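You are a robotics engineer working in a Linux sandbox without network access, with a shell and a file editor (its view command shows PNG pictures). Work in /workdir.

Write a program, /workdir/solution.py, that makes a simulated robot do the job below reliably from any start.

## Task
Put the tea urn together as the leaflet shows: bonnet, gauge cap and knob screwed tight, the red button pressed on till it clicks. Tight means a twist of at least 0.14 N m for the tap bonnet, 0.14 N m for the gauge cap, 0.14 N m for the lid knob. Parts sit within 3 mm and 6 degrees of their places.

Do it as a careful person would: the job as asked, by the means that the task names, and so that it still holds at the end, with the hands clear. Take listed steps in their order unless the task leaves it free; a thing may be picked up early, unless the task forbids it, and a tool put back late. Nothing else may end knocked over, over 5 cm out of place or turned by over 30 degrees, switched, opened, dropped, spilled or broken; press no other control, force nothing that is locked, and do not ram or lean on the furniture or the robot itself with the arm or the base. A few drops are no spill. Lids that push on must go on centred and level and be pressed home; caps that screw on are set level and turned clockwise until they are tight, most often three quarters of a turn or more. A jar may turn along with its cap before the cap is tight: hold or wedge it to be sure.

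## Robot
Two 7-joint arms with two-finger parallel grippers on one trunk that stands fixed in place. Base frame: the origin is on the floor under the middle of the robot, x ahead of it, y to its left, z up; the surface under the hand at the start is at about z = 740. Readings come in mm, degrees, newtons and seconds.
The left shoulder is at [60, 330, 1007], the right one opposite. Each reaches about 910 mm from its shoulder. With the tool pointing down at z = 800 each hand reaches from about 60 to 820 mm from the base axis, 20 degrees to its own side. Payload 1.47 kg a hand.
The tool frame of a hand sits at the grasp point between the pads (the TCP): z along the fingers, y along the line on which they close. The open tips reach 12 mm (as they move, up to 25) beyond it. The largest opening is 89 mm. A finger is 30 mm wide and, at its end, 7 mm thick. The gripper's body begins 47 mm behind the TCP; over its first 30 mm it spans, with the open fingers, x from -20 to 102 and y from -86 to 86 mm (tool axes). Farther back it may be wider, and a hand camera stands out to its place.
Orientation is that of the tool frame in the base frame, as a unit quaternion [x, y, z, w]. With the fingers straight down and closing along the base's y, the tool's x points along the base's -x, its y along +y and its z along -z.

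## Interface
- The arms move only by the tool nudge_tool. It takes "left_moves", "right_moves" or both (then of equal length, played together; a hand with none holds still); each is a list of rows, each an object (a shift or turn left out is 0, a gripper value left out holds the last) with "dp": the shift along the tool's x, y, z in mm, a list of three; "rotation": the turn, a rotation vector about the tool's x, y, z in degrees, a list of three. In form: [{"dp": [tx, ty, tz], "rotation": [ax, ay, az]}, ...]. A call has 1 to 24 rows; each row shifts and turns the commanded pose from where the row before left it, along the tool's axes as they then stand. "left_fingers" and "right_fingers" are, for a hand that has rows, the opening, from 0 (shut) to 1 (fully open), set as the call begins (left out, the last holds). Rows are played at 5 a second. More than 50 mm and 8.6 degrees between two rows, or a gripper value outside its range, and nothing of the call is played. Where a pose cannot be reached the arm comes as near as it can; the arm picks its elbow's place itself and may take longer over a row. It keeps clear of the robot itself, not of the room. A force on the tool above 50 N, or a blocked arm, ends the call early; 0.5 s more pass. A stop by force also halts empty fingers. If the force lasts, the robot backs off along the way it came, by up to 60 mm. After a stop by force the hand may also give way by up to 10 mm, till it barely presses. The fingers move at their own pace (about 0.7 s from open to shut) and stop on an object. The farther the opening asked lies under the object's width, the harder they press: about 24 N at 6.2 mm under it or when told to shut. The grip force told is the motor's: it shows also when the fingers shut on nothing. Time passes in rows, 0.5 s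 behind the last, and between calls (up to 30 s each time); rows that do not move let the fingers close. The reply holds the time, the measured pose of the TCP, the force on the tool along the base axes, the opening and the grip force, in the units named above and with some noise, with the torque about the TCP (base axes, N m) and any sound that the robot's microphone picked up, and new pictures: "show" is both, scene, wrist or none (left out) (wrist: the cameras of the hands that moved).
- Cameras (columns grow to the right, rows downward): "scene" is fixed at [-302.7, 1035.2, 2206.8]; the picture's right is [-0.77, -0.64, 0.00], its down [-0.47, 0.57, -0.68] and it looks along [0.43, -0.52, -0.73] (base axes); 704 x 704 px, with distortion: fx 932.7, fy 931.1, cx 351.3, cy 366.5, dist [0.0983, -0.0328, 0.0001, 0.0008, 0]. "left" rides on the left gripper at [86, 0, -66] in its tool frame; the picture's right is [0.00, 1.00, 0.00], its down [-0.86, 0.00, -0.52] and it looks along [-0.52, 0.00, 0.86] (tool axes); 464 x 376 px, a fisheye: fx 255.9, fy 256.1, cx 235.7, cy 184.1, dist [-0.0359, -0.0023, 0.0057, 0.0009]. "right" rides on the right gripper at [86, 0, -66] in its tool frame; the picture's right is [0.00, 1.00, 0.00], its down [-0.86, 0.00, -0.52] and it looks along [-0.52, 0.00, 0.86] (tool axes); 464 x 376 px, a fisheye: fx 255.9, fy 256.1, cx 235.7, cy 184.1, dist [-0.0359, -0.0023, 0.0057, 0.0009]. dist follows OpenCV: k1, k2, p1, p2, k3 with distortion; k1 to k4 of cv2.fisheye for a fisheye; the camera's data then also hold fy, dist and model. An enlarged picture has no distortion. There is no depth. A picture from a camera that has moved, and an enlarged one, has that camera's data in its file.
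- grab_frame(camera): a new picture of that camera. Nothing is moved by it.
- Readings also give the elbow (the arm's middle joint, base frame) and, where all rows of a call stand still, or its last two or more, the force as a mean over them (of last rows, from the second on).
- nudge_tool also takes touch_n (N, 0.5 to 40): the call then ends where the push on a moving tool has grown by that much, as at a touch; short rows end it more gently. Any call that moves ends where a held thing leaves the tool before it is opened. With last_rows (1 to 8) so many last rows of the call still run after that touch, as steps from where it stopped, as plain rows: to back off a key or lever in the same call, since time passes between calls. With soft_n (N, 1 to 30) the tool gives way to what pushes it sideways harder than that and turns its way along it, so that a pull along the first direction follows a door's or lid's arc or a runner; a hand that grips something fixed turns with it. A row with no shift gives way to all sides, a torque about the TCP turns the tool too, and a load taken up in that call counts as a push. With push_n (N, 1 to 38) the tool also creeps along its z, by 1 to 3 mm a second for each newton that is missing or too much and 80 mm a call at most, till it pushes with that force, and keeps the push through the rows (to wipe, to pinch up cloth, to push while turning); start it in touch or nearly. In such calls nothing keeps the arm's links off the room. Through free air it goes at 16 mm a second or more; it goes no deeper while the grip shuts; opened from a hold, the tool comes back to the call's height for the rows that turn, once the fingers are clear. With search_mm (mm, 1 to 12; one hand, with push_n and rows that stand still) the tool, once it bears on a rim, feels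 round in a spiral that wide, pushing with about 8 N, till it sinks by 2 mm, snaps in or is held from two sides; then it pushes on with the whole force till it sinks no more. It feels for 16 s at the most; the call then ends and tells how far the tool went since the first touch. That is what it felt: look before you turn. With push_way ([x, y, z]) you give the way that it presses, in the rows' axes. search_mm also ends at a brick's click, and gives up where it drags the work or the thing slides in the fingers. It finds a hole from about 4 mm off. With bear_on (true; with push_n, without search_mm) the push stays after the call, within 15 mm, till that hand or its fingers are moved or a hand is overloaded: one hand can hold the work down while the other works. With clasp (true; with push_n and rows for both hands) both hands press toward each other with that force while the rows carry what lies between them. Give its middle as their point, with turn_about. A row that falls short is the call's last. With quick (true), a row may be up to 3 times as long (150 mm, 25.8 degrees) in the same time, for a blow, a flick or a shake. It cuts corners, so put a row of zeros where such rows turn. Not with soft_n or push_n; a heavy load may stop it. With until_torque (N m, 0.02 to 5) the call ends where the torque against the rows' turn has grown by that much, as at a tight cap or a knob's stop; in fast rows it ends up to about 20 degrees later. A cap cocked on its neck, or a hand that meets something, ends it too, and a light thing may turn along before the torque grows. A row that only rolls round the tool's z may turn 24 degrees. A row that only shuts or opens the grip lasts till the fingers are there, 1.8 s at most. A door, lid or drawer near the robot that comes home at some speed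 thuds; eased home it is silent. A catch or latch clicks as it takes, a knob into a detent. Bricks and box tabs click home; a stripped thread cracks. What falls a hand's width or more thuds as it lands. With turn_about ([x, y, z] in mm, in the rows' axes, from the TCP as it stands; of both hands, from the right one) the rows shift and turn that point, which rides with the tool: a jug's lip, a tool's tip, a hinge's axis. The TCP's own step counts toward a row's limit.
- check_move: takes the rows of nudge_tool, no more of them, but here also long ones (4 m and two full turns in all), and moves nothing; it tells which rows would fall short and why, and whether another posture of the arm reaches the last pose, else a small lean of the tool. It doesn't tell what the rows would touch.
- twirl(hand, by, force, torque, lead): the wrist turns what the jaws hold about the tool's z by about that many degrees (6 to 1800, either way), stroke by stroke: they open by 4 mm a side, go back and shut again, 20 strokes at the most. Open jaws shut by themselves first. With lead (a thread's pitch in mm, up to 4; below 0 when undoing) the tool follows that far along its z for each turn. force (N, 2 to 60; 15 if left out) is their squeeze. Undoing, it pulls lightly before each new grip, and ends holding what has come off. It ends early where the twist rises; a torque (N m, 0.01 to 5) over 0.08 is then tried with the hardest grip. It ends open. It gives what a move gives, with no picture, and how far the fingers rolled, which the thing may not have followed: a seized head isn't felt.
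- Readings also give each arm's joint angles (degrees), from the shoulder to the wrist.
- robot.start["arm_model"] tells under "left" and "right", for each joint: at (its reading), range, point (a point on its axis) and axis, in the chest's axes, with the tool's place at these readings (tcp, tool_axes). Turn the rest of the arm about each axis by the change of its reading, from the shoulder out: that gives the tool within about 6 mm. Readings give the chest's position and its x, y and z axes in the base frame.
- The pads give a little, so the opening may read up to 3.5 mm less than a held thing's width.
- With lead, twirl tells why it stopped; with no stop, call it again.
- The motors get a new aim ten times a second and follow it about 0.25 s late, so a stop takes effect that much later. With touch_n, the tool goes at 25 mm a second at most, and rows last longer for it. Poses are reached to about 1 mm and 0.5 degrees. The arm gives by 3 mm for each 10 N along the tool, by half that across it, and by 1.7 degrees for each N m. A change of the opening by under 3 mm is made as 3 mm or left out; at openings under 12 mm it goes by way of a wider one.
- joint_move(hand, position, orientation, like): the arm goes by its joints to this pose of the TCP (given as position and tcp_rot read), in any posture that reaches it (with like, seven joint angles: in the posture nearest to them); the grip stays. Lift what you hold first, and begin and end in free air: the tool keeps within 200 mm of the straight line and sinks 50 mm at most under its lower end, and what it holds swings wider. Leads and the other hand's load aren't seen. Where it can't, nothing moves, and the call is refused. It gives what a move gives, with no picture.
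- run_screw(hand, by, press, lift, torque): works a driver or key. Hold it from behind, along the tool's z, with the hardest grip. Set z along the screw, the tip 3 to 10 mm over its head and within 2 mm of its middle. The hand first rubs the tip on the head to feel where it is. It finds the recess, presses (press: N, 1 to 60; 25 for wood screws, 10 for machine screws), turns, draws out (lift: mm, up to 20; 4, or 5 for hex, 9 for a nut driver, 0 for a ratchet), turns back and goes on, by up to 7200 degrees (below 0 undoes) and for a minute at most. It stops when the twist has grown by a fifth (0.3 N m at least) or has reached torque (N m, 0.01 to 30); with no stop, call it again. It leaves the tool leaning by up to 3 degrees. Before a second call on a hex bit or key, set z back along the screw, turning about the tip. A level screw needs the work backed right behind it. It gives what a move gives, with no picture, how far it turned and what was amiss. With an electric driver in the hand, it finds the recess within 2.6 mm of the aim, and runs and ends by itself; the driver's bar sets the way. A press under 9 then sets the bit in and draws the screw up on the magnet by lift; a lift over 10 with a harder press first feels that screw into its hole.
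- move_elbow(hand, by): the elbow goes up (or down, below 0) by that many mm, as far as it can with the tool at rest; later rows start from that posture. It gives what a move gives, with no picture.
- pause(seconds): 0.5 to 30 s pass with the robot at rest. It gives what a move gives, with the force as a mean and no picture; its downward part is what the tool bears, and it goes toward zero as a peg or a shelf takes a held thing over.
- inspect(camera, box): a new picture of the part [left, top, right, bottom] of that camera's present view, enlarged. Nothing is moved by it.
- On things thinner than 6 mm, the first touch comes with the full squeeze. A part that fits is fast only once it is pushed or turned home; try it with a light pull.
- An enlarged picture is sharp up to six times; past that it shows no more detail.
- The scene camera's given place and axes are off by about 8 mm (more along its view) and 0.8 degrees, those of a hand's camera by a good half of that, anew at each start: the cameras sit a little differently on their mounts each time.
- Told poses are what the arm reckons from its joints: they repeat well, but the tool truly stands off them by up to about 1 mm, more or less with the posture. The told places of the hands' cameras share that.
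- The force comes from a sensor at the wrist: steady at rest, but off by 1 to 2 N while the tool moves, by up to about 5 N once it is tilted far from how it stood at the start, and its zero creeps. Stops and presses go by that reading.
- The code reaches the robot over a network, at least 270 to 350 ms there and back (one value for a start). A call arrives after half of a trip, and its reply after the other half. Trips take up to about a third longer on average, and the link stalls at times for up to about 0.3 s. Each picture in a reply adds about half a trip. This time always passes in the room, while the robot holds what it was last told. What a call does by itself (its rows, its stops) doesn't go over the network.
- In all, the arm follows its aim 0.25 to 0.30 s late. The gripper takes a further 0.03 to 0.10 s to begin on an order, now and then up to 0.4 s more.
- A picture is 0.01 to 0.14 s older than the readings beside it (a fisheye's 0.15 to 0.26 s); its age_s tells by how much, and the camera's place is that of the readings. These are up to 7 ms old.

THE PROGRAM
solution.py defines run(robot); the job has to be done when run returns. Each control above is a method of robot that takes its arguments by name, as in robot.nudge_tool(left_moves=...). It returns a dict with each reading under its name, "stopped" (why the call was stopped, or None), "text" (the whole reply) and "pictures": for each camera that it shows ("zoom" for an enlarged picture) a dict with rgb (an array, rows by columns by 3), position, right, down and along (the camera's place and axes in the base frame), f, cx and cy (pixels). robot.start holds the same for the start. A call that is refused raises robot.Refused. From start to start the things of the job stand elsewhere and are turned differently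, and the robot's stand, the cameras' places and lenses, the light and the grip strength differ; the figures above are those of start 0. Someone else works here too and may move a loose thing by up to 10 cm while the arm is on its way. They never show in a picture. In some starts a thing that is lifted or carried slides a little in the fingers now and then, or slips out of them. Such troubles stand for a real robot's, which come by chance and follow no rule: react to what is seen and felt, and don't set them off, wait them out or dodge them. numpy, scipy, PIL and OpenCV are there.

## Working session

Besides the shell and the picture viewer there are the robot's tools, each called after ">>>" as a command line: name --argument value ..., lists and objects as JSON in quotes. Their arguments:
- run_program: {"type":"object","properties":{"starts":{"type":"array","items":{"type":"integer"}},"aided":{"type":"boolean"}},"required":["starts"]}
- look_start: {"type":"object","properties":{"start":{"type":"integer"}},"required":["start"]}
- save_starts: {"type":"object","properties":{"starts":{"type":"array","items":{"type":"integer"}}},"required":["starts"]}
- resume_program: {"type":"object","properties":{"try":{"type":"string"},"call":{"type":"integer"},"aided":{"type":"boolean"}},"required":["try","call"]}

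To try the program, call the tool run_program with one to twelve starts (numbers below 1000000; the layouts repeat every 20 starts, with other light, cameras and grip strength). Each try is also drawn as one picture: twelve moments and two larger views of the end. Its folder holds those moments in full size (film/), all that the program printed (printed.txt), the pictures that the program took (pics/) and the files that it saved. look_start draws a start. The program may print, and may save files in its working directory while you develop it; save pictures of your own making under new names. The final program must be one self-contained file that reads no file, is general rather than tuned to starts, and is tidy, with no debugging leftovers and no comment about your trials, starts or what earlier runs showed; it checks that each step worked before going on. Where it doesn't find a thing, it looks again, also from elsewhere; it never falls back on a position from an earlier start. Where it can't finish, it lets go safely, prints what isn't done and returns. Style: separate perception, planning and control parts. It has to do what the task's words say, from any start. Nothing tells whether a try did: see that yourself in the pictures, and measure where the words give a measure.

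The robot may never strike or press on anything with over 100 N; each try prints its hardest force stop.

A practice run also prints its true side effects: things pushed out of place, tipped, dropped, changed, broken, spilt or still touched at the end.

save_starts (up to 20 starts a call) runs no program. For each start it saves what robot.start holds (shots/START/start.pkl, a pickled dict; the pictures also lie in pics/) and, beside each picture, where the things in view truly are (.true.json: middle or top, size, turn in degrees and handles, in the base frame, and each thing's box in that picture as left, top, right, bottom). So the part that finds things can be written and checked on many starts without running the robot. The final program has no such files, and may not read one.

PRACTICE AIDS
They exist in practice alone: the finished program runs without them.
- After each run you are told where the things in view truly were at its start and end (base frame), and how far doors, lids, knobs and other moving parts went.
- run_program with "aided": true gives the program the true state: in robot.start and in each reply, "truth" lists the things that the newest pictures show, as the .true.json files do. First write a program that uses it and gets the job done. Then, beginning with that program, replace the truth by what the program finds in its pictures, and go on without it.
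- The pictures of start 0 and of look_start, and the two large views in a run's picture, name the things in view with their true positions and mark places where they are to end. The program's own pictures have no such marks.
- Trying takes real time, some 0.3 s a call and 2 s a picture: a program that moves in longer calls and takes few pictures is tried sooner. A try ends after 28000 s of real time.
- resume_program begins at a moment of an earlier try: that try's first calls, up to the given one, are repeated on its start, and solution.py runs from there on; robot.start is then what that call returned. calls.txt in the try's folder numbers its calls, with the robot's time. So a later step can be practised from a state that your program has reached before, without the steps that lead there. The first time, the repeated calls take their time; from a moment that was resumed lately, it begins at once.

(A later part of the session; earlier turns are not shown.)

```bash
cd /workdir; cat src/10_models.py; cat src/30_planning.py
```

```text
# ======================================================================================
# Models: the urn, its parts and the hand
# ======================================================================================

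TABLE = 740.0

# The urn's frame lies on the table under the middle of its body; the tap points along -x.
TAP, GAUGE, MIDDLE = (-140.0, 0.0), (0.0, -110.0), (0.0, 0.0)
TAP_TOP, GAUGE_TOP, RIM_TOP, LEDGE = 145.0, 256.0, 251.0, 232.0

URN_SOLIDS = [
    Block((-185, 85), (-85, 85), (0, 6)),
    Tube(75, 0, 110), Tube(75, 110, LEDGE, 72), Tube(83.5, 228, LEDGE, 72), Tube(83.5, 228, RIM_TOP, 81),
    Tube(13, 112, TAP_TOP, 9.5, TAP), Tube(6, 98, 112, 0, TAP), Block((-130, -70), (-7, 7), (116, 130)),
    Tube(11, 236, GAUGE_TOP, 7.2, GAUGE), Block((-5, 5), (-100, -82), (238, 247)),
    Tube(11, 103, 125, 7.2, GAUGE), Block((-4, 4), (-100, -72), (110, 120)),
]
RIM_EDGES = [circle(83.5, RIM_TOP), circle(72, LEDGE)]
TAP_EDGES = [circle(12.7, TAP_TOP, TAP), circle(9.8, TAP_TOP, TAP)]
GAUGE_EDGES = [circle(11, GAUGE_TOP, GAUGE), circle(7.2, GAUGE_TOP, GAUGE)]
PLATE_EDGES = [segment((-185, -85, 5), (-185, 85, 5))] + [segment((-185, y, 5), (-60, y, 5)) for y in (-85, 85)]
URN = Shape(URN_SOLIDS, RIM_EDGES + TAP_EDGES + GAUGE_EDGES + PLATE_EDGES)


def plain_cap(radius, height, hole=0.0):
    edges = [circle(radius - 0.5, height - 0.3), circle(radius, 0.3)] + ([circle(hole, height)] if hole else [])
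    return Shape([Tube(radius, 0, height - 1, hole), Tube(radius - 0.5, 0, height - 0.3, hole)], edges,
                 [Tube(radius, 1, height - 1)])


def hub_disc(radius, height):
    return Shape([Tube(radius, 0, 3, 5), Tube(9, 0, height, 5)],
                 [circle(radius, 3), circle(9, height), circle(5, height)], [Tube(9, 3, height)])


def both(span):
    return span, (-span[1], -span[0])


PAN = Shape(
    [Block((-37.4, 37.4), (-27.9, 27.9), (0, 3))]
    + [Block(x, (-27.9, 27.9), (0, 20)) for x in both((34.5, 37.4))]
    + [Block((-37.4, 37.4), y, (0, 20)) for y in both((25, 27.9))],
    [rectangle((-37.4, 37.4), (-27.9, 27.9), z) for z in (0, 20)] + [rectangle((-34.5, 34.5), (-25, 25), 20)])
GRID = Shape(
    [Block((-33.5, 33.5), (-24, 24), (11, 14))]
    + [Block((-33.5, 33.5), y, (0, 14)) for y in both((21, 24))]
    + [Block(x, (-8, 8), (14, 27)) for x in both((29.5, 33.5))],
    [rectangle((-33.5, 33.5), (-24, 24), 14)] + [rectangle(x, (-8, 8), 27) for x in both((29.5, 33.5))])
PLUNGER = Shape([Tube(8, 0, 12), Tube(4, 0, 45.5)], [circle(8, 0), circle(8, 12), circle(3.9, 45.5)],
                [Tube(8, 0, 12), Tube(4, 12, 45)])
SPRING = Shape([Tube(7.1, 0.8, 12.5, 5.4)], [circle(7.1, 12.5), circle(5.4, 12.5), circle(7.1, 1.2)], [Tube(7.1, 1, 12)])
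GLASS = Shape([Tube(6, 0, 155, 3)], [circle(6, 155), circle(2.8, 155), circle(6, 0)], [Tube(6, 0, 155)])
HOLDER = Shape([Block((-25, 25), (-25, 25), (0, 35))], [rectangle((-25, 25), (-25, 25), 35)])
STEM = Shape([Tube(25, 0, 5), Tube(13, 52, 55), Tube(4.4, 0, 118), Tube(3, 0, 122)],
             [circle(25, 5), circle(13, 55), circle(3, 122)], [Tube(4.4, 12, 52), Tube(4.4, 55, 118)])
BASKET = Shape([Tube(55, 0, 45, 53), Tube(55, 0, 3.5, 5)], [circle(55, 45), circle(4.9, 3.5), circle(55, 0)])
RING = Shape([Tube(79.5, 0, 10, 72)], [circle(radius, z) for radius in (72, 79.5) for z in (0, 10)])
LID = Shape([Tube(79.7, 0, 3), Tube(40, 0, 14), Tube(10, 0, 29), Tube(2.5, 0, 39)],
            [circle(79.7, 3), circle(10, 29), circle(2.5, 39)], [Tube(10, 19, 29), Tube(2.5, 29, 39)])


@dataclass(frozen=True, eq=False)
class Part:
    """A part of the urn. Its frame lies in the middle of its foot."""
    name: str
    shape: Shape
    radius: float
    height: float
    site: tuple            # where its foot belongs, in the urn's frame
    mouth: float           # how high its foot is there when it first meets what guides it
    width: float           # what the pads take between them
    floor: float           # how far down on it the finger tips may reach
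    pitches: tuple         # how far the hand may lean while it holds it
    grips: tuple = ((0.0, 0.0),)
    oblong: bool = False
    stands: float = 0.0    # height of its foot above the table while it waits

    @property
    def skin(self):
        return self.shape.skin()


LEANING, ANY_LEAN = (10, 18), (0, 12, 24)
PARTS = [
    Part("drip pan", PAN, 47, 20, (*TAP, 6), 12, 56, 9, (32,), ((-29, 0),), oblong=True),
    Part("drip grid", GRID, 41, 27, (*TAP, 9), 26, 16, 18.3, (28,), ((-31.5, 0),), oblong=True),
    Part("tap plunger", PLUNGER, 8, 46, (*TAP, 115), TAP_TOP, 8, 33, LEANING),
    Part("tap spring", SPRING, 7.5, 13, (*TAP, 127), 161, 14, 5, LEANING),
    Part("tap bonnet", plain_cap(17, 16, 4.5), 17, 16, (*TAP, 133), 161, 34, 2.5, LEANING),
    Part("red tap button", plain_cap(11, 14), 11, 14, (*TAP, 152), 161, 22, 3, LEANING),
    Part("gauge tube", GLASS, 6, 155, (*GAUGE, 105), GAUGE_TOP, 12, 141, ANY_LEAN, stands=5),
    Part("gauge cap", plain_cap(15, 28), 15, 28, (*GAUGE, 244), 262, 30, 8, ANY_LEAN),
    Part("pump stem", STEM, 25, 122, (*MIDDLE, 110), RIM_TOP, 9, 100, ANY_LEAN),
    Part("leaf basket", BASKET, 55.5, 45, (*MIDDLE, 165), 232, 2, 32, (0,), ((0, 54), (0, -54))),
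    Part("white filter disc", hub_disc(49, 32), 49, 32, (*MIDDLE, 168), 232, 18, 14, (0,)),
    Part("water spreader", hub_disc(57, 16), 57, 16, (*MIDDLE, 210), 232, 18, 5, (0, 12)),
    Part("sealing ring", RING, 79.5, 10, (*MIDDLE, LEDGE), RIM_TOP, 7.5, 3, (0,), ((0, 75.7), (0, -75.7))),
    Part("urn lid", LID, 79.7, 39, (*MIDDLE, 242), RIM_TOP, 20, 19, (0, 12)),
    Part("lid knob", plain_cap(18, 22), 18, 22, (*MIDDLE, 271), 281, 36, 5, ANY_LEAN),
]
(DRIP_PAN, DRIP_GRID, TAP_PLUNGER, TAP_SPRING, TAP_BONNET, TAP_BUTTON, GAUGE_TUBE, GAUGE_CAP, PUMP_STEM,
 LEAF_BASKET, FILTER_DISC, SPREADER, SEALING_RING, URN_LID, LID_KNOB) = PARTS

FULL_OPENING = 88.8
PAD_HALF_WIDTH = 16.0


def tip_reach(gap):
    """How far the finger tips reach beyond the TCP: they swing on links 55 mm long."""
    return math.sqrt(55 ** 2 - (35.5 - (FULL_OPENING - gap) / 2) ** 2) - 30.0


def hand_shape(gap):
    """The gripper with its camera, in the tool frame."""
    tip, side = tip_reach(gap), gap / 2
    solids = [Block((-26, 26), (-51, 51), (-85, -47)), Block((-37, 37), (-51, 51), (-185, -85)),
              Block((-56, -32), (-17, 17), (-120, -83)), Block((90, 110), (-13, 13), (-100, -67)),
              Block((37, 90), (-13, 13), (-125, -80))]
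    joint, knuckle = np.array([side + 11, tip - 47]), np.array([48 + 0.385 * gap, -44 - 0.34 * gap])
    solids += [Block((-16, 16), y, (tip - 41, tip)) for y in both((side, side + 7))]
    solids += [Block((-11, 11), y, (tip - 54, tip - 9)) for y in both((side, side + 14))]
    for share in np.linspace(0, 1, 4):
        y, z = joint + share * (knuckle - joint)
        solids += [Block((-10, 10), span, (z - 12, z + 7)) for span in both((y - 7, y + 7))]
    return Shape(solids)


# ======================================================================================
# Planning: postures, clearance and grasps
# ======================================================================================

class Arm:
    """The kinematics of one arm, always with the elbow straight up."""

    def __init__(self, start, side):
        model = start["arm_model"][side]
        chest = shift(*start["chest position"])
        chest[:3, :3] = np.array(start["chest axes"], float).T
        self.sign = 1 if side == "left" else -1
        self.home, self.limits = np.array(model["at"]), np.array(model["range"])
        self.points, self.axes = apply(chest, model["point"]), unit(np.array(model["axis"]) @ chest[:3, :3].T)
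        self.tool = shift(*apply(chest, model["tcp"]))
        self.tool[:3, :3] = Rotation.from_matrix(chest[:3, :3] @ np.array(model["tool_axes"]).T).as_matrix()
        self.shoulder = self.points[0]

    def forward(self, joints):
        """The tool's pose, and a point on each joint's axis with that axis."""
        turns = Rotation.from_rotvec(self.axes * np.radians(joints - self.home)[:, None]).as_matrix()
        chain, points, axes = np.eye(4), np.empty((7, 3)), np.empty((7, 3))
        for i, (point, axis, link) in enumerate(zip(self.points, self.axes, turns)):
            points[i], axes[i] = chain[:3, :3] @ point + chain[:3, 3], chain[:3, :3] @ axis
            chain[:3, 3] += chain[:3, :3] @ (point - link @ point)
            chain[:3, :3] = chain[:3, :3] @ link
        return chain @ self.tool, points, axes

    def bearing(self, point):
        return math.degrees(math.atan2(point[1] - self.shoulder[1], point[0] - self.shoulder[0]))

    def solve(self, pose):
        """Joint angles for this pose of the tool, or None where it is out of reach or near a limit."""
        free = [0, 1, 3, 4, 5, 6]
        joints = np.array([-self.sign * self.bearing(place_of(pose)), 5, 0, 95, 0, 85, 0.0])
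        tool, _, axes = self.forward(joints)
        joints[6] = math.degrees(math.atan2(np.cross(tool[:3, 0], pose[:3, 0]) @ axes[6], tool[:3, 0] @ pose[:3, 0]))
        for _ in range(25):
            tool, points, axes = self.forward(joints)
            miss = np.r_[(pose - tool)[:3, 3] / 300, cv2.Rodrigues(pose[:3, :3] @ tool[:3, :3].T)[0].ravel()]
            if norm(miss) < 1e-3:
                joints[6] = wrap(joints[6])
                spare = np.minimum(joints - self.limits[:, 0], self.limits[:, 1] - joints)
                return joints if spare.min() > 4 and joints[3] > 28 else None
            slopes = np.vstack([np.cross(axes, tool[:3, 3] - points).T / 300, axes.T])[:, free]
            step = np.degrees(np.linalg.solve(slopes.T @ slopes + 1e-3 * np.eye(6), slopes.T @ miss))
            joints[free] += step * min(1.0, 30 / abs(step).max())
        return None

    def forearm(self, joints):
        """Middles of balls, 60 mm in radius, that cover the arm from the elbow to the gripper."""
        tool, points, _ = self.forward(joints)
        corners = points[3], points[5], apply(tool, (0, 0, -235))
        return np.vstack([np.linspace(corners[0], corners[1], 8), np.linspace(corners[1], corners[2], 3)])

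    def strain(self, joints):
        """Grows as the arm comes near full stretch or the end of a joint's range."""
        spare = np.minimum(joints - self.limits[:, 0], self.limits[:, 1] - joints)
        return float(np.sum(np.maximum(0, 1 - spare / 30) ** 2) * 10 + max(0.0, 55 - joints[3]) / 2 + abs(joints[4]) / 15)


@dataclass
class Room:
    """What is known to stand where."""
    urn: np.ndarray = None
    fixtures: dict = field(default_factory=dict)   # name: shape and pose
    loose: dict = field(default_factory=dict)      # part: pose
    fitted: dict = field(default_factory=dict)     # part: pose

    def site(self, part):
        return self.urn @ shift(*part.site)

    def things(self, but=None):
        parts = [(part.shape, pose) for part, pose in {**self.loose, **self.fitted}.items() if part is not but]
        return parts + list(self.fixtures.values()) + ([] if self.urn is None else [(URN, self.urn)])

    def clearance(self, points, but=None, enough=80.0):
        """How far these points stay from all known things."""
        least = enough
        for shape, pose in self.things(but):
            near = points[np.linalg.norm(points - pose[:3, 3], axis=1) < shape.size + least]
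            if len(near):
                least = min(least, shape.distance(apply(inverse(pose), near)).min())
        return least


@dataclass
class Plan:
    """How one hand takes a part and where it holds it at its site."""
    side: str
    grasp: np.ndarray
    release: np.ndarray
    cost: float


def grasp_in_part(part, grip, pitch):
    """The tool's pose in the part's frame. A leaning hand holds it nearer the pads' lower corner."""
    pad = min(12.0, pitch / 2.5)
    height = part.floor + (PAD_HALF_WIDTH - 2 - pad) * math.sin(math.radians(pitch))
    return shift(*grip, height) @ attitude(0, pitch) @ shift(-pad, 0, -tip_reach(part.width))


def opening_for(part):
    return min(FULL_OPENING, part.width + 20)


def look_height(part):
    """How far above its grasp the hand stops to look at a part."""
    return part.height - part.floor + 22 + 0.6 * part.radius


def hover_height(part):
    """How far above its site a part is held while the hand looks at both."""
    return part.mouth - part.site[2] + 20 + 0.7 * part.radius


def pose_cost(arm, room, tool, skin, rises, but=None, margin=4.0):
    """The cost of coming straight down through these heights to a pose, or None if it can't be done."""
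    postures = [arm.solve(shift(z=rise) @ tool) for rise in (rises[0], rises[-1])]
    if any(joints is None for joints in postures) or abs(postures[0][6] - postures[1][6]) > 90:
        return None
    points = apply(tool, skin)
    clear = min(room.clearance(points + rise * UP, but, 30.0) for rise in rises)
    clear = min(clear, room.clearance(arm.forearm(postures[0]), but, 90.0) - 60)
    if clear < margin:
        return None
    return max(arm.strain(joints) for joints in postures) + 60 / clear + abs(postures[0][6]) / 60


def cheapest(choices):
    return min((choice for choice in choices if choice[0] is not None), key=lambda choice: choice[0], default=(None, None))


def plan_release(arm, room, part, in_part):
    """The best pose of the tool with the part at its site."""
    skin = hand_shape(part.width + 8).skin(12)
    skin = skin[skin[:, 2] < -20]
    if part.oblong:
        yaws = [0]
    elif part.site[:2] == TAP:
        yaws = [arm.sign * yaw for yaw in (10, 25, 40)]
    else:
        yaws = range(0, 360, 20)
    tools = [room.site(part) @ turn(z=yaw) @ in_part for yaw in yaws]
    rises = 0, hover_height(part) / 2, hover_height(part)
    return cheapest((pose_cost(arm, room, tool, skin, rises, part, 0.5), tool) for tool in tools)


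def plan_pick(arm, room, part, in_part):
    """The best pose of the tool on the part where it waits."""
    skin = hand_shape(opening_for(part)).skin(12)
    skin = skin[skin[:, 2] < -20] if part.stands else skin
    tools = [room.loose[part] @ turn(z=yaw) @ in_part for yaw in range(0, 360, 180 if part.oblong else 20)]
    rises = 0, 25, look_height(part), look_height(part) + 60
    return cheapest((pose_cost(arm, room, tool, skin, rises, part), tool) for tool in tools)


def plan_part(arms, room, part):
    """Ways to bring a part to its site, the best first."""
    plans = []
    for (side, arm), pitch, grip in itertools.product(arms.items(), part.pitches, part.grips):
        if norm(place_of(room.loose[part]) - arm.shoulder) > 950:
            continue
        in_part = grasp_in_part(part, grip, pitch)
        pick_cost, grasp = plan_pick(arm, room, part, in_part)
        release_cost, release = (None, None) if grasp is None else plan_release(arm, room, part, in_part)
        if release is not None:
            plans.append(Plan(side, grasp, release, pick_cost + release_cost + pitch / 3))
    return sorted(plans, key=lambda plan: plan.cost)
```

```bash
cd /workdir; cat exp/percep_a.py; cat tools/plantest.py; cat tools/mk.sh; cat tools/common.py; cat exp/lib0.py
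```

```text
class View:
    """One picture with its camera."""

    def __init__(self, picture, mount=None, blockers=()):
        self.rgb = picture["rgb"]
        self.fisheye = picture.get("model") == "fisheye"
        self.focal = np.array([picture["f"], picture.get("fy", picture["f"])])
        self.centre = np.array([picture["cx"], picture["cy"]])
        self.bend = picture.get("dist")
        self.told = shift(*picture["position"])
        self.told[:3, :3] = Rotation.from_matrix(np.stack([picture[k] for k in ("right", "down", "along")], 1)).as_matrix()
        self.pose = self.told if mount is None else self.told @ mount
        self.blockers = list(blockers)
        self.grain = 1.0 if self.fisheye else 1.6
        self.image = cv2.GaussianBlur(np.sqrt(self.rgb.astype(np.float32) * 255), (0, 0), 0.75 * self.grain)
        steps = np.linalg.norm(self.image[:, 1:] - self.image[:, :-1], axis=2)
        self.noise = max(float(np.percentile(steps, 35)), 0.3)

    def pixels(self, points):
        """Where points given in the camera's frame show."""
        if self.fisheye:
            off = np.hypot(points[..., 0], points[..., 1]) + 1e-9
            angle = np.arctan2(off, points[..., 2])
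            flat = points[..., :2] * (angle * np.polyval([*self.bend[::-1], 1], angle ** 2) / off)[..., None]
        else:
            flat = points[..., :2] / np.maximum(points[..., 2:], 1.0)
        return flat * self.focal + self.centre

    def project(self, points):
        return self.pixels(apply(inverse(self.pose), points))

    def inside(self, pixels, margin=3):
        height, width = self.rgb.shape[:2]
        within = (pixels > margin).all(-1) & (pixels < (width - 1 - margin, height - 1 - margin)).all(-1)
        return within & (np.linalg.norm(pixels - self.centre, axis=-1) < 250) if self.fisheye else within

    def edge_points(self, shape, pose):
        """The shape's edge points, in its own frame, that this view should show."""
        eye = apply(inverse(pose), place_of(self.pose))
        rows = shape.outline(eye)
        rows = rows[self.inside(self.project(apply(pose, rows[:, :3])))]
        for blocker, where in [(shape, pose), *self.blockers]:
            back = inverse(where)
            rows = rows[~blocker.hides(apply(back @ pose, rows[:, :3]), apply(back, place_of(self.pose)))]
        return rows

    def nearest_edges(self, pixels, normals, reach):
        """How far along each normal the best edge lies, and how far it stands out of the noise."""
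        offsets = np.arange(-reach - 1, reach + 1.01, 0.5) * self.grain
        spots = (pixels[:, None] + normals[:, None] * offsets[:, None]).astype(np.float32)
        along = np.stack([-normals[:, 1], normals[:, 0]], 1)[:, None].astype(np.float32) * self.grain
        profile = sum(cv2.remap(self.image, spots + k * along, None, cv2.INTER_CUBIC, borderMode=cv2.BORDER_REPLICATE)
                      for k in (-1, 0, 1)) / 3
        slope = np.linalg.norm(profile[:, 2:] - profile[:, :-2], axis=2) / self.grain
        before, here, after, offsets = slope[:, :-2], slope[:, 1:-1], slope[:, 2:], offsets[2:-2]
        merit = here * (here >= after) * (here > before) * np.exp(-0.5 * (offsets / (0.6 * reach * self.grain)) ** 2)
        best = np.arange(len(pixels)), merit.argmax(axis=1)
        fine = 0.25 * (before[best] - after[best]) / np.minimum(before[best] - 2 * here[best] + after[best], -1e-6)
        found = merit[best] > 0
        return (offsets[best[1]] / self.grain + fine) * found, here[best] * found / self.noise


@dataclass
class Fit:
    values: np.ndarray
    doubt: np.ndarray
    support: float


def fit_edges(sightings, model, spread, reaches=(6, 4, 3, 2, 1.5)):
    """Finds the values for which the shapes' edges lie on the edges in the pictures.

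    Sightings are pairs of view and shape. model(values) sets the views' poses, if it has a say in
    them, and gives each shape's pose. The values start at zero and are expected within their spread.
    """
    spread = np.array(spread, float)
    values = np.zeros(len(spread))

    def project(trial, ahead=0.0):
        return [view.project(apply(pose, rows[:, :3] + ahead * rows[:, 3:])) / view.grain
                for (view, _), pose, rows in zip(sightings, model(trial), edges)]

    for reach in reaches:
        edges = [view.edge_points(shape, pose) for (view, shape), pose in zip(sightings, model(values))]
        if sum(map(len, edges)) < 12:
            return Fit(values, spread, 0.0)
        pixels = project(values)
        normals = [unit(ahead - here)[:, ::-1] * (1, -1) for here, ahead in zip(pixels, project(values, 0.1))]
        found = [view.nearest_edges(here * view.grain, normal, reach)
                 for (view, _), here, normal in zip(sightings, pixels, normals) if len(here)]
        offsets, strengths = (np.concatenate(column) for column in zip(*found))
        pixels, normals = np.vstack(pixels), np.vstack(normals)
        slopes = np.stack([((np.vstack(project(values + step)) - pixels) * normals).sum(1) / 0.01
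                           for step in 0.01 * np.eye(len(values))], axis=1)
        trust = np.clip(strengths / 3 - 0.6, 0, 1)
        step = np.zeros(len(values))
        for _ in range(6):
            misses = offsets - slopes @ step
            weights = trust / (1 + (misses / (0.25 * reach)) ** 2) ** 2
            normal_matrix = slopes.T @ (slopes * weights[:, None]) + np.diag(spread ** -2)
            step = np.linalg.solve(normal_matrix, slopes.T @ (weights * offsets) - values / spread ** 2)
        values = values + step
    model(values)
    return Fit(values, np.sqrt(np.diag(np.linalg.inv(normal_matrix))), float(np.mean(trust * (abs(misses) < 0.9))))
import sys,time; sys.path.insert(0,'/workdir/tools')
from common import *
for f in ('00_geometry','10_models','30_planning'): exec(open(f'/workdir/src/{f}.py').read())
def truth(s):
    T={}
    for c in ('scene','left','right'):
        for t in json.load(open(f'/workdir/shots/{s}/pics/000_{c}.true.json'))['things']: T[t['name']]=t
    return T
for s in map(int,sys.argv[1:]):
    st=pickle.load(open(f'/workdir/shots/{s}/start.pkl','rb')); T=truth(s)
    arms={k:Arm(st,k) for k in ('left','right')}; room=Room(shift(*(np.array(T['tea urn']['centre'][:2])+[50,18]),740))
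    for k,a in arms.items(): room.fixtures[k]=(Shape([Tube(75,0,340)]),shift(*a.shoulder[:2],740))
    room.fixtures['leaf']=(Shape([Block((-80,80),(-200,200),(0,100)),Block((-40,80),(-200,200),(0,266))]),room.urn@shift(300,268))
    for p in PARTS:
        if p.name in T: t=T[p.name]; room.loose[p]=shift(*t['centre'][:2],740+p.stands)@turn(z=t['yaw']+90)
    out=[];t0=time.time()
    for p in PARTS:
        if p not in room.loose: out.append(p.name.split()[-1]+':?'); continue
        pl=plan_part(arms,room,p)
        out.append(p.name.split()[-1]+':'+('NONE%s'%place_of(room.loose[p])[:2] if not pl else '%s%.0f/%.0f'%(pl[0].side[0],180-tilt_of(pl[0].grasp),pl[0].cost)))
        del room.loose[p]; room.fitted[p]=room.site(p)
    print(s,' '.join(out),'%.0fs'%(time.time()-t0),flush=True)
#!/bin/bash
cd /workdir; cat "$@" > solution.py
import json,cv2,numpy as np,glob,pickle,sys
sys.path.insert(0,'/workdir/exp')
def load(f):
    f=f[:-4] if f.endswith('.png') else f
    c=json.load(open(f+'.json'))
    for k in ('position','right','down','along','dist'):
        if k in c: c[k]=np.array(c[k],float)
    c['rgb']=cv2.imread(f+'.png')[:,:,::-1].copy(); c['file']=f
    return c
import math, pickle
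import numpy as np, cv2
from scipy.spatial.transform import Rotation as Rot

DOWN = np.diag([-1.0, 1.0, -1.0])
def rz(a): return Rot.from_euler('z', a, degrees=True).as_matrix()
def ry(a): return Rot.from_euler('y', a, degrees=True).as_matrix()
def rx(a): return Rot.from_euler('x', a, degrees=True).as_matrix()
def down(yaw=0, pitch=0): return rz(yaw) @ ry(-pitch) @ DOWN

class Hand:
    def __init__(s, robot, side):
        s.robot, s.side = robot, side
        s.take(robot.start)
        s.cp, s.cR = s.p.copy(), s.R.copy()
    def take(s, r):
        s.r = r
        s.p = np.array(r[s.side+'_position'], float)
        s.R = Rot.from_quat(r[s.side+'_tcp_rot']).as_matrix()
        s.f = np.array(r[s.side+'_contact_force']); s.m = np.array(r[s.side+'_moment'])
        s.gap = r[s.side+'_finger_gap']; s.grip = r[s.side+'_finger_force']; s.q = r[s.side+'_joint angles']
    def rows(s, poses, step, turn=8.0):
        out = []; p0, R0 = s.p, s.R
        for p1, R1 in poses:
            p1 = np.array(p1, float); R1 = R0 if R1 is None else R1
            rv = Rot.from_matrix(R0.T @ R1).as_rotvec()
            n = max(1, math.ceil(np.linalg.norm(p1-p0)/step), math.ceil(np.degrees(np.linalg.norm(rv))/turn))
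            for i in range(n):
                Ri = R0 @ Rot.from_rotvec(rv*i/n).as_matrix()
                out.append({'dp': (Ri.T @ (p1-p0)/n).tolist(), 'rotation': np.degrees(rv/n).tolist()})
            p0, R0 = p1, R1
        return out
    def go(s, p, R=None, step=45, gap=None, hold=0, quiet=False, **kw):
        rows = s.rows([(p, R)], step) + [{'dp':[0,0,0]}]*hold
        if gap is not None: kw[s.side+'_fingers'] = min(1, gap/89.0)
        while rows:
            r = s.robot.nudge_tool(**{s.side+'_moves': rows[:24]}, **kw); rows = rows[24:]
            s.take(r)
            if r['stopped']: break
        if not quiet: s.say('go', 'err', np.round(s.p-np.array(p),1))
        return r
    def say(s, *a):
        print(s.side[0], *a, 'p', s.p, 'f', s.f, 'm', s.m, 'gap', s.gap, s.grip, 'stop', s.r['stopped'])
    def fingers(s, gap, n=1):
        r = s.robot.nudge_tool(**{s.side+'_moves': [{'dp':[0,0,0]}]*n, s.side+'_fingers': min(1, gap/89.0)})
        s.take(r); s.say('fingers', gap); return r
    def frame(s):
        return s.robot.grab_frame(camera=s.side)['pictures'][s.side]

def project(c, P):
    P = np.atleast_2d(np.array(P, float)) - c['position']
    X = np.stack([P @ c['right'], P @ c['down'], P @ c['along']], -1)
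    x = X[:, :2]/X[:, 2:]
    m = c.get('model')
    if m == 'fisheye':
        r = np.hypot(X[:,0], X[:,1])+1e-9; t = np.arctan2(r, X[:,2]); k = c['dist']
        x = X[:, :2]/r[:,None]*(t*(1+k[0]*t**2+k[1]*t**4+k[2]*t**6+k[3]*t**8))[:,None]
    elif m == 'radial':
        k = c['dist']; r2 = (x**2).sum(1)
        x = x*(1+k[0]*r2+k[1]*r2**2)[:,None]
    return x*[c['f'], c.get('fy', c['f'])]+[c['cx'], c['cy']]

def zoom(robot, name, cam, P, half):
    u = project(cam, P)[0]
    h, w = cam['rgb'].shape[:2]
    u = np.clip(u, [half, half], [w-half, h-half])
    return robot.inspect(camera=name, box=[float(u[0]-half), float(u[1]-half), float(u[0]+half), float(u[1]+half)])['pictures']['zoom']
def truth(r): return {t['name']: t for t in (r['truth']['things'] if isinstance(r['truth'], dict) else r['truth'])}
```

View /workdir/start0/pics/000_scene.png

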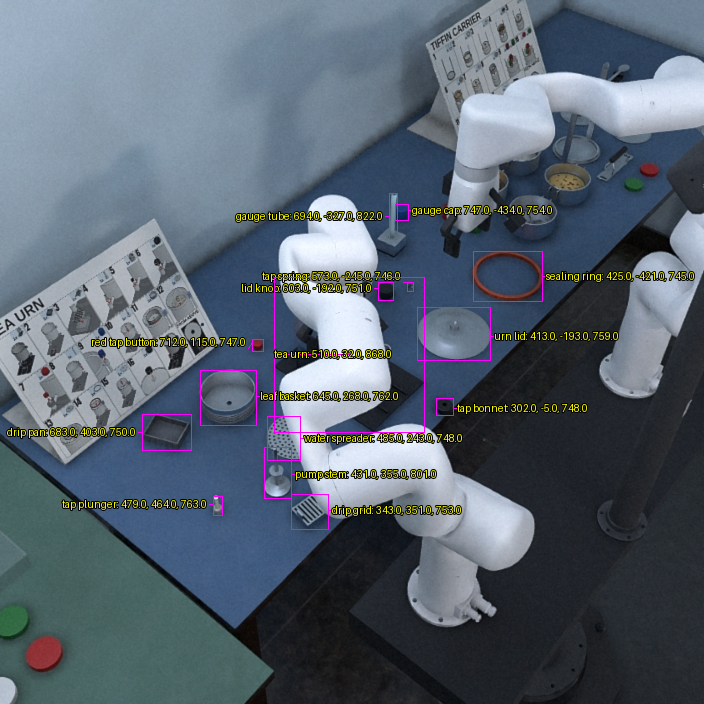

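```bash
cd /workdir; ls runs runs/008_start12 runs/008_start12/pics | head -150; cat tools/dims.py; ls exp
```

```text
runs:
002_start1
003_start0
004_start12
005_start12
006_start12
007_start12
008_start0
008_start12

runs/008_start12:
calls.txt
film
film.png
pics
printed.txt
solution.py

runs/008_start12/pics:
000_left.json
000_left.png
000_right.json
000_right.png
000_scene.json
000_scene.png
009_left.json
009_left.png
012_left.json
012_left.png
014_left.json
014_left.png
016_left.json
016_left.png
019_left.json
019_left.png
021_left.json
021_left.png
024_left.json
024_left.png
026_left.json
026_left.png
032_right.json
032_right.png
035_right.json
035_right.png
037_right.json
037_right.png
040_right.json
040_right.png
042_right.json
042_right.png
044_right.json
044_right.png
047_right.json
047_right.png
049_right.json
049_right.png
056_zoom.json
056_zoom.png
061_zoom.json
061_zoom.png
066_zoom.json
066_zoom.png
071_zoom.json
071_zoom.png
076_zoom.json
076_zoom.png
081_zoom.json
081_zoom.png
086_zoom.json
086_zoom.png
091_zoom.json
091_zoom.png
096_zoom.json
096_zoom.png
100_zoom.json
100_zoom.png
105_zoom.json
105_zoom.png
110_zoom.json
110_zoom.png
115_zoom.json
115_zoom.png
119_zoom.json
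119_zoom.png
124_zoom.json
124_zoom.png
128_zoom.json
128_zoom.png
133_zoom.json
133_zoom.png
137_zoom.json
137_zoom.png
142_zoom.json
142_zoom.png
import sys; sys.path.insert(0,'/workdir/tools')
from common import *
exec(open('/workdir/src/00_geometry.py').read()); exec(open('/workdir/exp/percep_a.py').read())
np.set_printoptions(precision=2,suppress=True,linewidth=150)
TAP=(-140,0);GA=(0,-110)
URN=Shape([Tube(83.5,230,251,81),Tube(75,110,232,72),Tube(83.5,228,232,72),Tube(13,112,145,9.5,TAP),Tube(11,236,256,7.2,GA)],
  [circle(83.5,251),circle(72,232),circle(12.7,145,TAP),circle(9.8,145,TAP),circle(11,256,GA),circle(7.2,256,GA)])
def calib(files,u):
    V=[View(load(f)) for f in files]
    def model(x):
        for v in V: v.pose=v.told@nudge(x[:6])
        return [shift(u[0]+x[6],u[1]+x[7],740)@turn(z=x[8])]*len(V)
    f=fit_edges([(v,URN) for v in V],model,[6,6,6,.6,.6,.6,5,5,2],(20,16,12,8,6,4,3,2,1.5,1.5)); print(f); return nudge(f.values[:6])
def overlay(items,out='/workdir/view/a.png',cols=4,k=1.0):
    ims=[]
    for v,sh,po in items:
        im=cv2.resize(np.sqrt(v.rgb[:,:,::-1]*255.).astype(np.uint8),None,fx=k,fy=k)
        for u in v.project(apply(po,v.edge_points(sh,po)[:,:3])): cv2.circle(im,tuple((((u+.5)*k-.5)*16).astype(int)),12,(0,0,255),-1,16,4)
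        n=int(464*k); b=np.zeros((n,n,3),np.uint8); b[:im.shape[0],:im.shape[1]]=im[:n,:n]; ims.append(b)
    while len(ims)%cols: ims.append(ims[0]*0)
    cv2.imwrite(out,np.vstack([np.hstack(ims[i:i+cols]) for i in range(0,len(ims),cols)]))
def dims(name,make,d0,groups):
    """groups: list of (views,x,y,yaw)"""
    keys=list(d0); d=dict(d0); P=[shift(x,y,740)@turn(z=a) for _,x,y,a in groups]
    for reach in (8,6,4,3,2,2,1.5,1.5):
        O=[];J=[];W=[]
        for gi,(vs,*_) in enumerate(groups):
            for v in vs:
                eye=apply(inverse(P[gi]),place_of(v.pose)); sh=make(**d); rows=sh.outline(eye)
                ok=v.inside(v.project(apply(P[gi],rows[:,:3])))&~sh.hides(rows[:,:3],eye)
                pr=lambda r,po:v.project(apply(po,r))/v.grain
                u=pr(rows[ok,:3],P[gi]); n=unit(pr(rows[ok,:3]+.1*rows[ok,3:],P[gi])-u)[:,::-1]*(1,-1)
                o,s=v.nearest_edges(u*v.grain,n,reach); j=np.zeros((len(u),len(keys)+3*len(groups)))
                for i,k in enumerate(keys):
                    for e in (1e-3,-1e-3):
                        r2=make(**{**d,k:d[k]+e}).outline(eye)
                        if len(r2)==len(rows): break
                    j[:,i]=((pr(r2[ok,:3],P[gi])-u)*n).sum(1)/e
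                for i,dl in enumerate((shift(x=.01),shift(y=.01),turn(z=.01))): j[:,len(keys)+3*gi+i]=((pr(rows[ok,:3],P[gi]@dl)-u)*n).sum(1)/.01
                O.append(o);J.append(j);W.append(np.clip(s/3-.6,0,1))
        O,J,W=np.concatenate(O),np.vstack(J),np.concatenate(W); st=np.zeros(J.shape[1])
        for _ in range(6):
            m=O-J@st; w=W/(1+(m/(.25*reach))**2)**2; st=np.linalg.solve(J.T@(J*w[:,None])+np.eye(len(st))*3,J.T@(w*O))
        for i,k in enumerate(keys): d[k]+=st[i]
        for gi in range(len(groups)): s=st[len(keys)+3*gi:]; P[gi]=P[gi]@shift(s[0],s[1])@turn(z=s[2])
    print(name,' '.join('%s=%.2f'%kv for kv in d.items()),'sup %.2f'%np.mean(W*(abs(m)<.9)),[ (place_of(p)[:2]-g[1:3]) for p,g in zip(P,groups)])
    return [(v,make(**d),p) for (vs,*_),p in zip(groups,P) for v in vs]
def F(run,ids): return [glob.glob(f'/workdir/runs/{run}/pics/{i:03d}_*.png')[0] for i in ids]
A='008_start12';B='008_start0'
M={('A','l'):calib(F(A,(19,21,24,26)),(460,-50)),('A','r'):calib(F(A,(42,44,47,49)),(460,-50)),('B','l'):calib(F(B,(18,21,23,26)),(560,50)),('B','r'):calib(F(B,(42,45,47,50)),(560,50))}
def VS(run,m,ids): return [View(load(f),M[m]) for f in F(run,ids)]
if __name__=='__main__':
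    Al,Bl,Br,Ar=('A','l'),('B','l'),('B','r'),('A','r'); it=[]
    def pan(a,b,h,ai,bi): return Shape([Block((-a,a),(-b,b),(0,3)),Block((ai,a),(-b,b),(0,h)),Block((-a,-ai),(-b,b),(0,h)),Block((-a,a),(bi,b),(0,h)),Block((-a,a),(-b,-bi),(0,h))],[rectangle((-a,a),(-b,b),h),rectangle((-ai,ai),(-bi,bi),h),rectangle((-a,a),(-b,b),0)])
    it+=dims('pan',pan,dict(a=37.5,b=28,h=20,ai=34.5,bi=25),[(VS(A,Al,(56,61,66,71)),499,388,130),(VS(B,Bl,(56,62,67)),683,403,202)])[3:4]
    def grid(a,b,h,ti,to,tw,th): return Shape([Block((-a,a),(-b,b),(h-2,h)),Block((-a,a),(b-3,b),(0,h)),Block((-a,a),(-b,3-b),(0,h)),Block((ti,to),(-tw,tw),(h,th)),Block((-to,-ti),(-tw,tw),(h,th))],
       [rectangle((-a,a),(-b,b),h),rectangle((ti,to),(-tw,tw),th),rectangle((-to,-ti),(-tw,tw),th)]+[segment((-a,s*b,0),(a,s*b,0)) for s in (1,-1)])
    it+=dims('grid',grid,dict(a=33.5,b=24,h=16,ti=30.5,to=33.5,tw=10,th=27),[(VS(A,Al,(76,81,86,91)),272,305,265),(VS(B,Bl,(72,77,82,87)),343,351,81)])[1:4:2]
    def pl(r,h,rs,hs): return Shape([Tube(r,0,h),Tube(rs,0,hs)],[circle(r,0),circle(r,h),circle(rs,hs)],[Tube(r,0,h),Tube(rs,h,hs)])
    it+=dims('plunger',pl,dict(r=8,h=12,rs=4,hs=46),[(VS(A,Al,(96,100,105,110)),241,170,0),(VS(B,Bl,(92,97,101,106)),479,464,0)])[3:4]
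    def st(r,h,rc,hc,rs,hs,rt): return Shape([Tube(r,0,h),Tube(rc,hc-3,hc),Tube(rs,0,hs-4),Tube(rt,0,hs)],[circle(r,h),circle(rc,hc),circle(rt,hs)],[Tube(rs,12,hc-3),Tube(rs,hc,hs-4)])
    it+=dims('stem',st,dict(r=25,h=4,rc=13,hc=55,rs=4.5,hs=122,rt=3),[(VS(A,Al,(115,119,124,128)),299,455,0),(VS(B,Bl,(111,115,120,125)),431,355,0)])[3:4]
    def ba(r,h,ri,rh,hf): return Shape([Tube(r,0,h,ri),Tube(r,0,hf,rh)],[circle(r,h),circle(ri,h),circle(rh,hf),circle(r,0)])
    it+=dims('basket',ba,dict(r=55,h=45,ri=53,rh=5.5,hf=3),[(VS(A,Al,(133,137,142)),557,153,0),(VS(B,Bl,(129,134,138)),645,268,0)])[:1]
    def di(r,h,ro,ri,hh): return Shape([Tube(r,0,h,ri),Tube(ro,0,hh,ri)],[circle(r,h),circle(ro,hh),circle(ri,hh)],[Tube(ro,h,hh)])
    it+=dims('filter',di,dict(r=48,h=3,ro=9,ri=5.5,hh=32),[(VS(B,Bl,(143,148,152,157)),344,230,0)])[3:]
    it+=dims('spreader',di,dict(r=55.5,h=3,ro=9,ri=5.5,hh=16),[(VS(B,Bl,(161,166,170)),485,243,0)])[:1]
    def sp(r,ri,h,h0): return Shape([Tube(r,0,h,ri)],[circle(r,h),circle(ri,h),circle(r,h0)],[Tube(r,1,h-1)])
    it+=dims('spring',sp,dict(r=7.4,ri=5.6,h=12,h0=1),[(VS(B,Br,(176,180,185)),573,-245,0),(VS('005_start12',Ar,(74,)),288,-269,0)])[:1]
    def cy(r,h,rt): return Shape([Tube(r,0,h-1),Tube(rt,0,h)],[circle(rt,h),circle(r,0)],[Tube(r,1,h-1)])
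    it+=dims('button',cy,dict(r=11,h=14,rt=10.5),[(VS('005_start12',Ar,(61,)),440,-416,0)])
    it+=dims('cap',cy,dict(r=15,h=28,rt=14.5),[(VS('005_start12',Ar,(42,18)),652,-200,0)])[:1]
    def bo(r,h,rt,rh): return Shape([Tube(r,0,h-1,rh),Tube(rt,0,h,rh)],[circle(rt,h),circle(r,0),circle(rh,h)],[Tube(r,1,h-1)])
    it+=dims('bonnet',bo,dict(r=17,h=16,rt=16.5,rh=4.7),[(VS('005_start12',Ar,(68,)),245,-218,0)])
    overlay(it)
e1.py
e2.py
e3.py
e4.py
e5.py
eng0.py
kin0.py
lib0.py
percep_a.py
```

```bash
cd /workdir; ls view pics; ls runs/004_start12/pics runs/005_start12/pics runs/006_start12/pics runs/003_start0/pics | grep png | tr '\n' ' '; cat tools/mont.py; cat exp/e5.py
```

```text
pics:

view:
a.png
all.png
survey.txt
000_left.png 000_right.png 000_scene.png 001_zoom.png 002_zoom.png 003_zoom.png 004_zoom.png 005_zoom.png 006_zoom.png 000_left.png 000_right.png 000_scene.png 001_zoom.png 002_zoom.png 003_zoom.png 004_zoom.png 005_zoom.png 006_zoom.png 007_zoom.png 008_zoom.png 009_zoom.png 010_zoom.png 011_zoom.png 013_zoom.png 000_left.png 000_right.png 000_scene.png 003_zoom.png 006_zoom.png 010_right.png 011_zoom.png 013_right.png 014_zoom.png 016_right.png 018_zoom.png 021_right.png 022_zoom.png 028_right.png 029_zoom.png 030_zoom.png 035_right.png 036_zoom.png 041_right.png 042_zoom.png 048_right.png 049_zoom.png 054_right.png 055_zoom.png 060_right.png 061_zoom.png 067_right.png 068_zoom.png 073_right.png 074_zoom.png 000_left.png 000_right.png 000_scene.png 004_zoom.png 007_zoom.png 009_zoom.png 013_zoom.png 015_zoom.png 018_zoom.png 022_right.png 024_right.png 027_right.png 029_right.png 033_right.png 035_right.png 038_right.png 040_right.png 043_right.png 046_right.png 049_right.png 052_right.png 054_right.png 056_right.png 059_right.png 061_right.png #!/usr/bin/env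 python3
"""mont.py out cols size files..."""
import sys,cv2,numpy as np,os
out,cols,size=sys.argv[1],int(sys.argv[2]),int(sys.argv[3])
ims=[]
for f in sys.argv[4:]:
    a=cv2.imread(f); h,w=a.shape[:2]; k=size/max(h,w)
    a=cv2.resize(a,(int(w*k),int(h*k)),interpolation=cv2.INTER_AREA if k<1 else cv2.INTER_CUBIC)
    if os.environ.get('ROT'): a=a[::-1,::-1].copy()
    if os.environ.get('GAMMA'): a=(255*(a/255.)**float(os.environ['GAMMA'])).astype(np.uint8)
    b=np.zeros((size,size,3),np.uint8); b[:a.shape[0],:a.shape[1]]=a
    cv2.putText(b,os.path.basename(f)[:-4],(4,16),0,0.5,(0,255,255),1); ims.append(b)
while len(ims)%cols: ims.append(np.zeros((size,size,3),np.uint8))
cv2.imwrite(out,np.vstack([np.hstack(ims[i:i+cols]) for i in range(0,len(ims),cols)]))
def run(robot):
    T = truth(robot.start)
    L, R = Hand(robot,'left'), Hand(robot,'right')
    for H in (L,R): H.arm=Arm(robot.start,H.side); H.go([H.p[0],H.p[1],1130],quiet=True)
    meta={}
    def shot(H,tag,pic): meta[(H.side,tag)]=(pic,H.p.copy(),H.R.copy(),H.gap)
    def park(H): jmove(H,[330,430*H.arm.sgn,1130],down(60*H.arm.sgn),quiet=True)
    for H in (L,R): park(H)
    u=np.array(T['tea urn']['centre'])+[50,18,0]
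    for H in (L,R):
        s=H.arm.sgn
        for i,(x,y,yaw) in enumerate(((330,430,20),(580,430,20),(600,200,0),(320,170,0))):
            jmove(H,[x,y*s,1090],down(yaw*s),quiet=True); shot(H,'survey%d'%i,H.frame())
        for i,(dx,dy,z,yaw) in enumerate(((-90,-30,1090,0),(-20,0,1080,0),(0,0,1080,90),(0,0,1080,180))):
            jmove(H,[u[0]+dx,u[1]+dy,z],down(yaw*s),quiet=True); shot(H,'cal%d'%i,H.frame())
        jmove(H,[u[0]-100,u[1]+100*s,1100],down(30*s),quiet=True)
        park(H)
    for H in (L,R):
        s=H.arm.sgn
        for n,t in T.items():
            p=np.array(t['centre']); top=t['foot_top_z'][1]
            if n=='tea urn' or (p[1]>u[1])!=(s>0): continue
            az=np.degrees(np.arctan2(p[1]-330*s,p[0]-60))
            for i,(yaw,pitch) in enumerate(((30,0),(120,0),(210,0),(150,25))):
                RR=down(az+yaw*s,pitch); q=np.array([p[0],p[1],top])-RR[:,2]*(60+max(t['size'])*.3)
                if H.arm.ik(q,RR) is None or np.hypot(*(q-u)[:2])<200: continue
                if not jmove(H,[q[0],q[1],1080],RR,quiet=True): continue
                H.go(q,quiet=True); c=H.r and {'position':H.p+H.R@[86,0,-66],'right':H.R[:,1],'down':H.R@[-.855,0,-.518],'along':H.R@[-.518,0,.855]}
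                c=dict(robot.start['pictures'][H.side],**c)
                shot(H,n+str(i),zoom(robot,H.side,c,p,min(150,30+max(t['size'])*.8)))
                H.go([q[0],q[1],1080],quiet=True)
        park(H)
    pickle.dump((meta,T),open('data.pkl','wb'))
    H=L; jmove(H,[400,200,1000],down(30))
    for d in ([.3,0,0],[.3,0,0],[0,.5,0],[0,0,-20],[-1,0,0],[0,0,0],[0,0,60],[0,0,0]):
        p0=H.p.copy(); H.take(robot.nudge_tool(left_moves=[{'dp':(H.R.T@d/2).tolist()}]*2)); print(d,np.round(H.p-p0,1),H.p,H.r['left_tcp_rot'])
    print(H.r['text'])
```

```bash
cd /workdir; GAMMA=0.7 tools/mont.py view/a.png 4 400 runs/006_start12/pics/{004,007,009,013,015,018}_zoom.png runs/005_start12/pics/{003,006,011,014,018,022}_zoom.png; cat view/survey.txt | head -40
```

```text
0 L [412.1, 212.0, 1054.4] R [372.3, -123.9, 1083.3] chest [-0.0, 0.2, 1007.1] cam [-302.7 1035.2 2206.8] 932.7 255.9 16
1 L [486.0, 82.1, 1118.5] R [467.1, -322.7, 1034.1] chest [0.0, -0.0, 1006.9] cam [ 143.7  987.3 1761.5] 959.6 255.9 16
2 L [351.8, 171.8, 1141.0] R [342.0, -190.9, 1117.4] chest [-0.0, 0.0, 1007.0] cam [ 155.5  971.7 1929. ] 835.7 255.9 16
3 L [461.8, 27.6, 1102.7] R [353.9, -297.8, 1115.0] chest [0.0, -0.0, 1007.1] cam [ 184.5 -112.1 2008.3] 582.7 255.9 16
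4 L [389.2, 45.5, 1078.8] R [412.4, -339.3, 1046.3] chest [-0.0, -0.1, 1006.9] cam [-1053.3 -1417.   2041.6] 959.6 255.9 16
5 L [379.8, 263.7, 1087.9] R [367.2, -137.5, 1139.2] chest [-0.0, -0.0, 1006.9] cam [ -63.4 1283.  1363.9] 959.6 255.9 16
6 L [366.3, 138.5, 1107.6] R [444.9, -258.4, 1073.2] chest [-0.1, -0.2, 1006.9] cam [  96.6  645.3 2048.3] 863.2 255.9 16
7 L [320.0, 29.4, 1143.8] R [380.4, -264.1, 1105.7] chest [0.1, -0.1, 1007.0] cam [ 274.9  904.8 1200. ] 538.1 255.9 16
8 L [318.2, 228.3, 1143.1] R [368.8, -132.3, 1111.4] chest [0.1, 0.1, 1007.0] cam [-223.7  687.1 2101.4] 827.6 255.9 16
9 L [411.9, 211.0, 1090.7] R [432.6, -238.9, 1075.7] chest [0.1, 0.1, 1007.2] cam [ 203.4  262.2 1911.6] 524.1 255.9 16
10 L [390.4, 247.7, 1046.6] R [378.9, -99.1, 1082.9] chest [0.1, 0.0, 1007.0] cam [ 233.1  645.  1785.4] 676.5 255.9 16
11 L [386.1, 65.6, 1076.2] R [473.0, -407.1, 1050.3] chest [-0.1, 0.0, 1007.1] cam [  30.9  238.  2244.8] 801.7 255.9 16
12 L [461.8, 19.1, 1081.7] R [409.1, -404.8, 1072.0] chest [-0.1, 0.0, 1007.0] cam [ 210.4  897.4 1288.2] 780.6 255.9 16
13 L [382.3, 83.8, 1127.4] R [352.7, -299.2, 1118.2] chest [0.0, 0.2, 1007.2] cam [ 167.7  657.3 1588.5] 707.7 255.9 16
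14 L [442.9, 135.2, 1035.9] R [413.1, -209.1, 1046.2] chest [0.0, 0.1, 1006.9] cam [ 379.8  876.  1462.1] 659.5 255.9 16
15 L [411.1, 211.9, 1046.9] R [424.9, -182.9, 1039.3] chest [0.1, -0.2, 1007.1] cam [  39.2 -805.8 1980.9] 893.8 255.9 16
16 L [366.8, 137.7, 1125.4] R [409.6, -215.4, 1074.7] chest [0.1, -0.0, 1007.1] cam [ 277.   779.3 1576.6] 688.5 255.9 16
17 L [424.6, 183.2, 1061.9] R [444.6, -212.0, 1039.2] chest [-0.1, -0.1, 1007.0] cam [ 272.3  838.5 1500.7] 820.5 255.9 16
18 L [395.2, 240.9, 1060.4] R [422.5, -188.9, 1076.3] chest [0.2, -0.0, 1007.0] cam [ -39.5  971.2 1913.1] 959.6 255.9 16
19 L [350.3, 174.7, 1133.9] R [409.7, -214.6, 1078.1] chest [-0.2, -0.0, 1007.0] cam [ 332.8 1008.6 1167.9] 786.3 255.9 16
drip pan
    0 [683.0, 403.0, 750.0] [56.0, 75.0, 20.0] 112.0 0 [740.0, 760.0] 
    1 [708.0, 409.0, 750.0] [56.0, 75.0, 20.0] -175.0 0 [740.0, 760.0] 
    2 [607.0, 538.0, 750.0] [56.0, 75.0, 20.0] 130.0 0 [740.0, 760.0] 
    3 [376.0, 411.0, 750.0] [56.0, 75.0, 20.0] 70.0 0 [740.0, 760.0] 
    4 [535.0, 420.0, 750.0] [56.0, 75.0, 20.0] -94.0 0 [740.0, 760.0] 
    5 [553.0, 449.0, 750.0] [56.0, 75.0, 20.0] -17.0 0 [740.0, 760.0] 
    6 [561.0, 425.0, 750.0] [56.0, 75.0, 20.0] 25.0 0 [740.0, 760.0] 
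    7 [315.0, 408.0, 750.0] [56.0, 75.0, 20.0] 162.0 0 [740.0, 760.0] 
    8 [614.0, 453.0, 750.0] [56.0, 75.0, 20.0] 1.0 0 [740.0, 760.0] 
    9 [566.0, 450.0, 750.0] [56.0, 75.0, 20.0] -86.0 0 [740.0, 760.0] 
    10 [533.0, 567.0, 750.0] [56.0, 75.0, 20.0] 132.0 0 [740.0, 760.0] 
    11 [650.0, 348.0, 750.0] [56.0, 75.0, 20.0] 56.0 0 [740.0, 760.0] 
    12 [499.0, 388.0, 750.0] [56.0, 75.0, 20.0] 40.0 0 [740.0, 760.0] 
    13 [660.0, 401.0, 750.0] [56.0, 75.0, 20.0] -40.0 0 [740.0, 760.0] 
    14 [569.0, 410.0, 750.0] [56.0, 75.0, 20.0] 174.0 0 [740.0, 760.0] 
    15 [408.0, 387.0, 750.0] [56.0, 75.0, 20.0] -22.0 0 [740.0, 760.0] 
    16 [509.0, 355.0, 750.0] [56.0, 75.0, 20.0] -58.0 0 [740.0, 760.0] 
    17 [559.0, 476.0, 750.0] [56.0, 75.0, 20.0] 131.0 0 [740.0, 760.0] 
    18 [584.0, 568.0, 750.0] [56.0, 75.0, 20.0] -9.0 0 [740.0, 760.0] 
```

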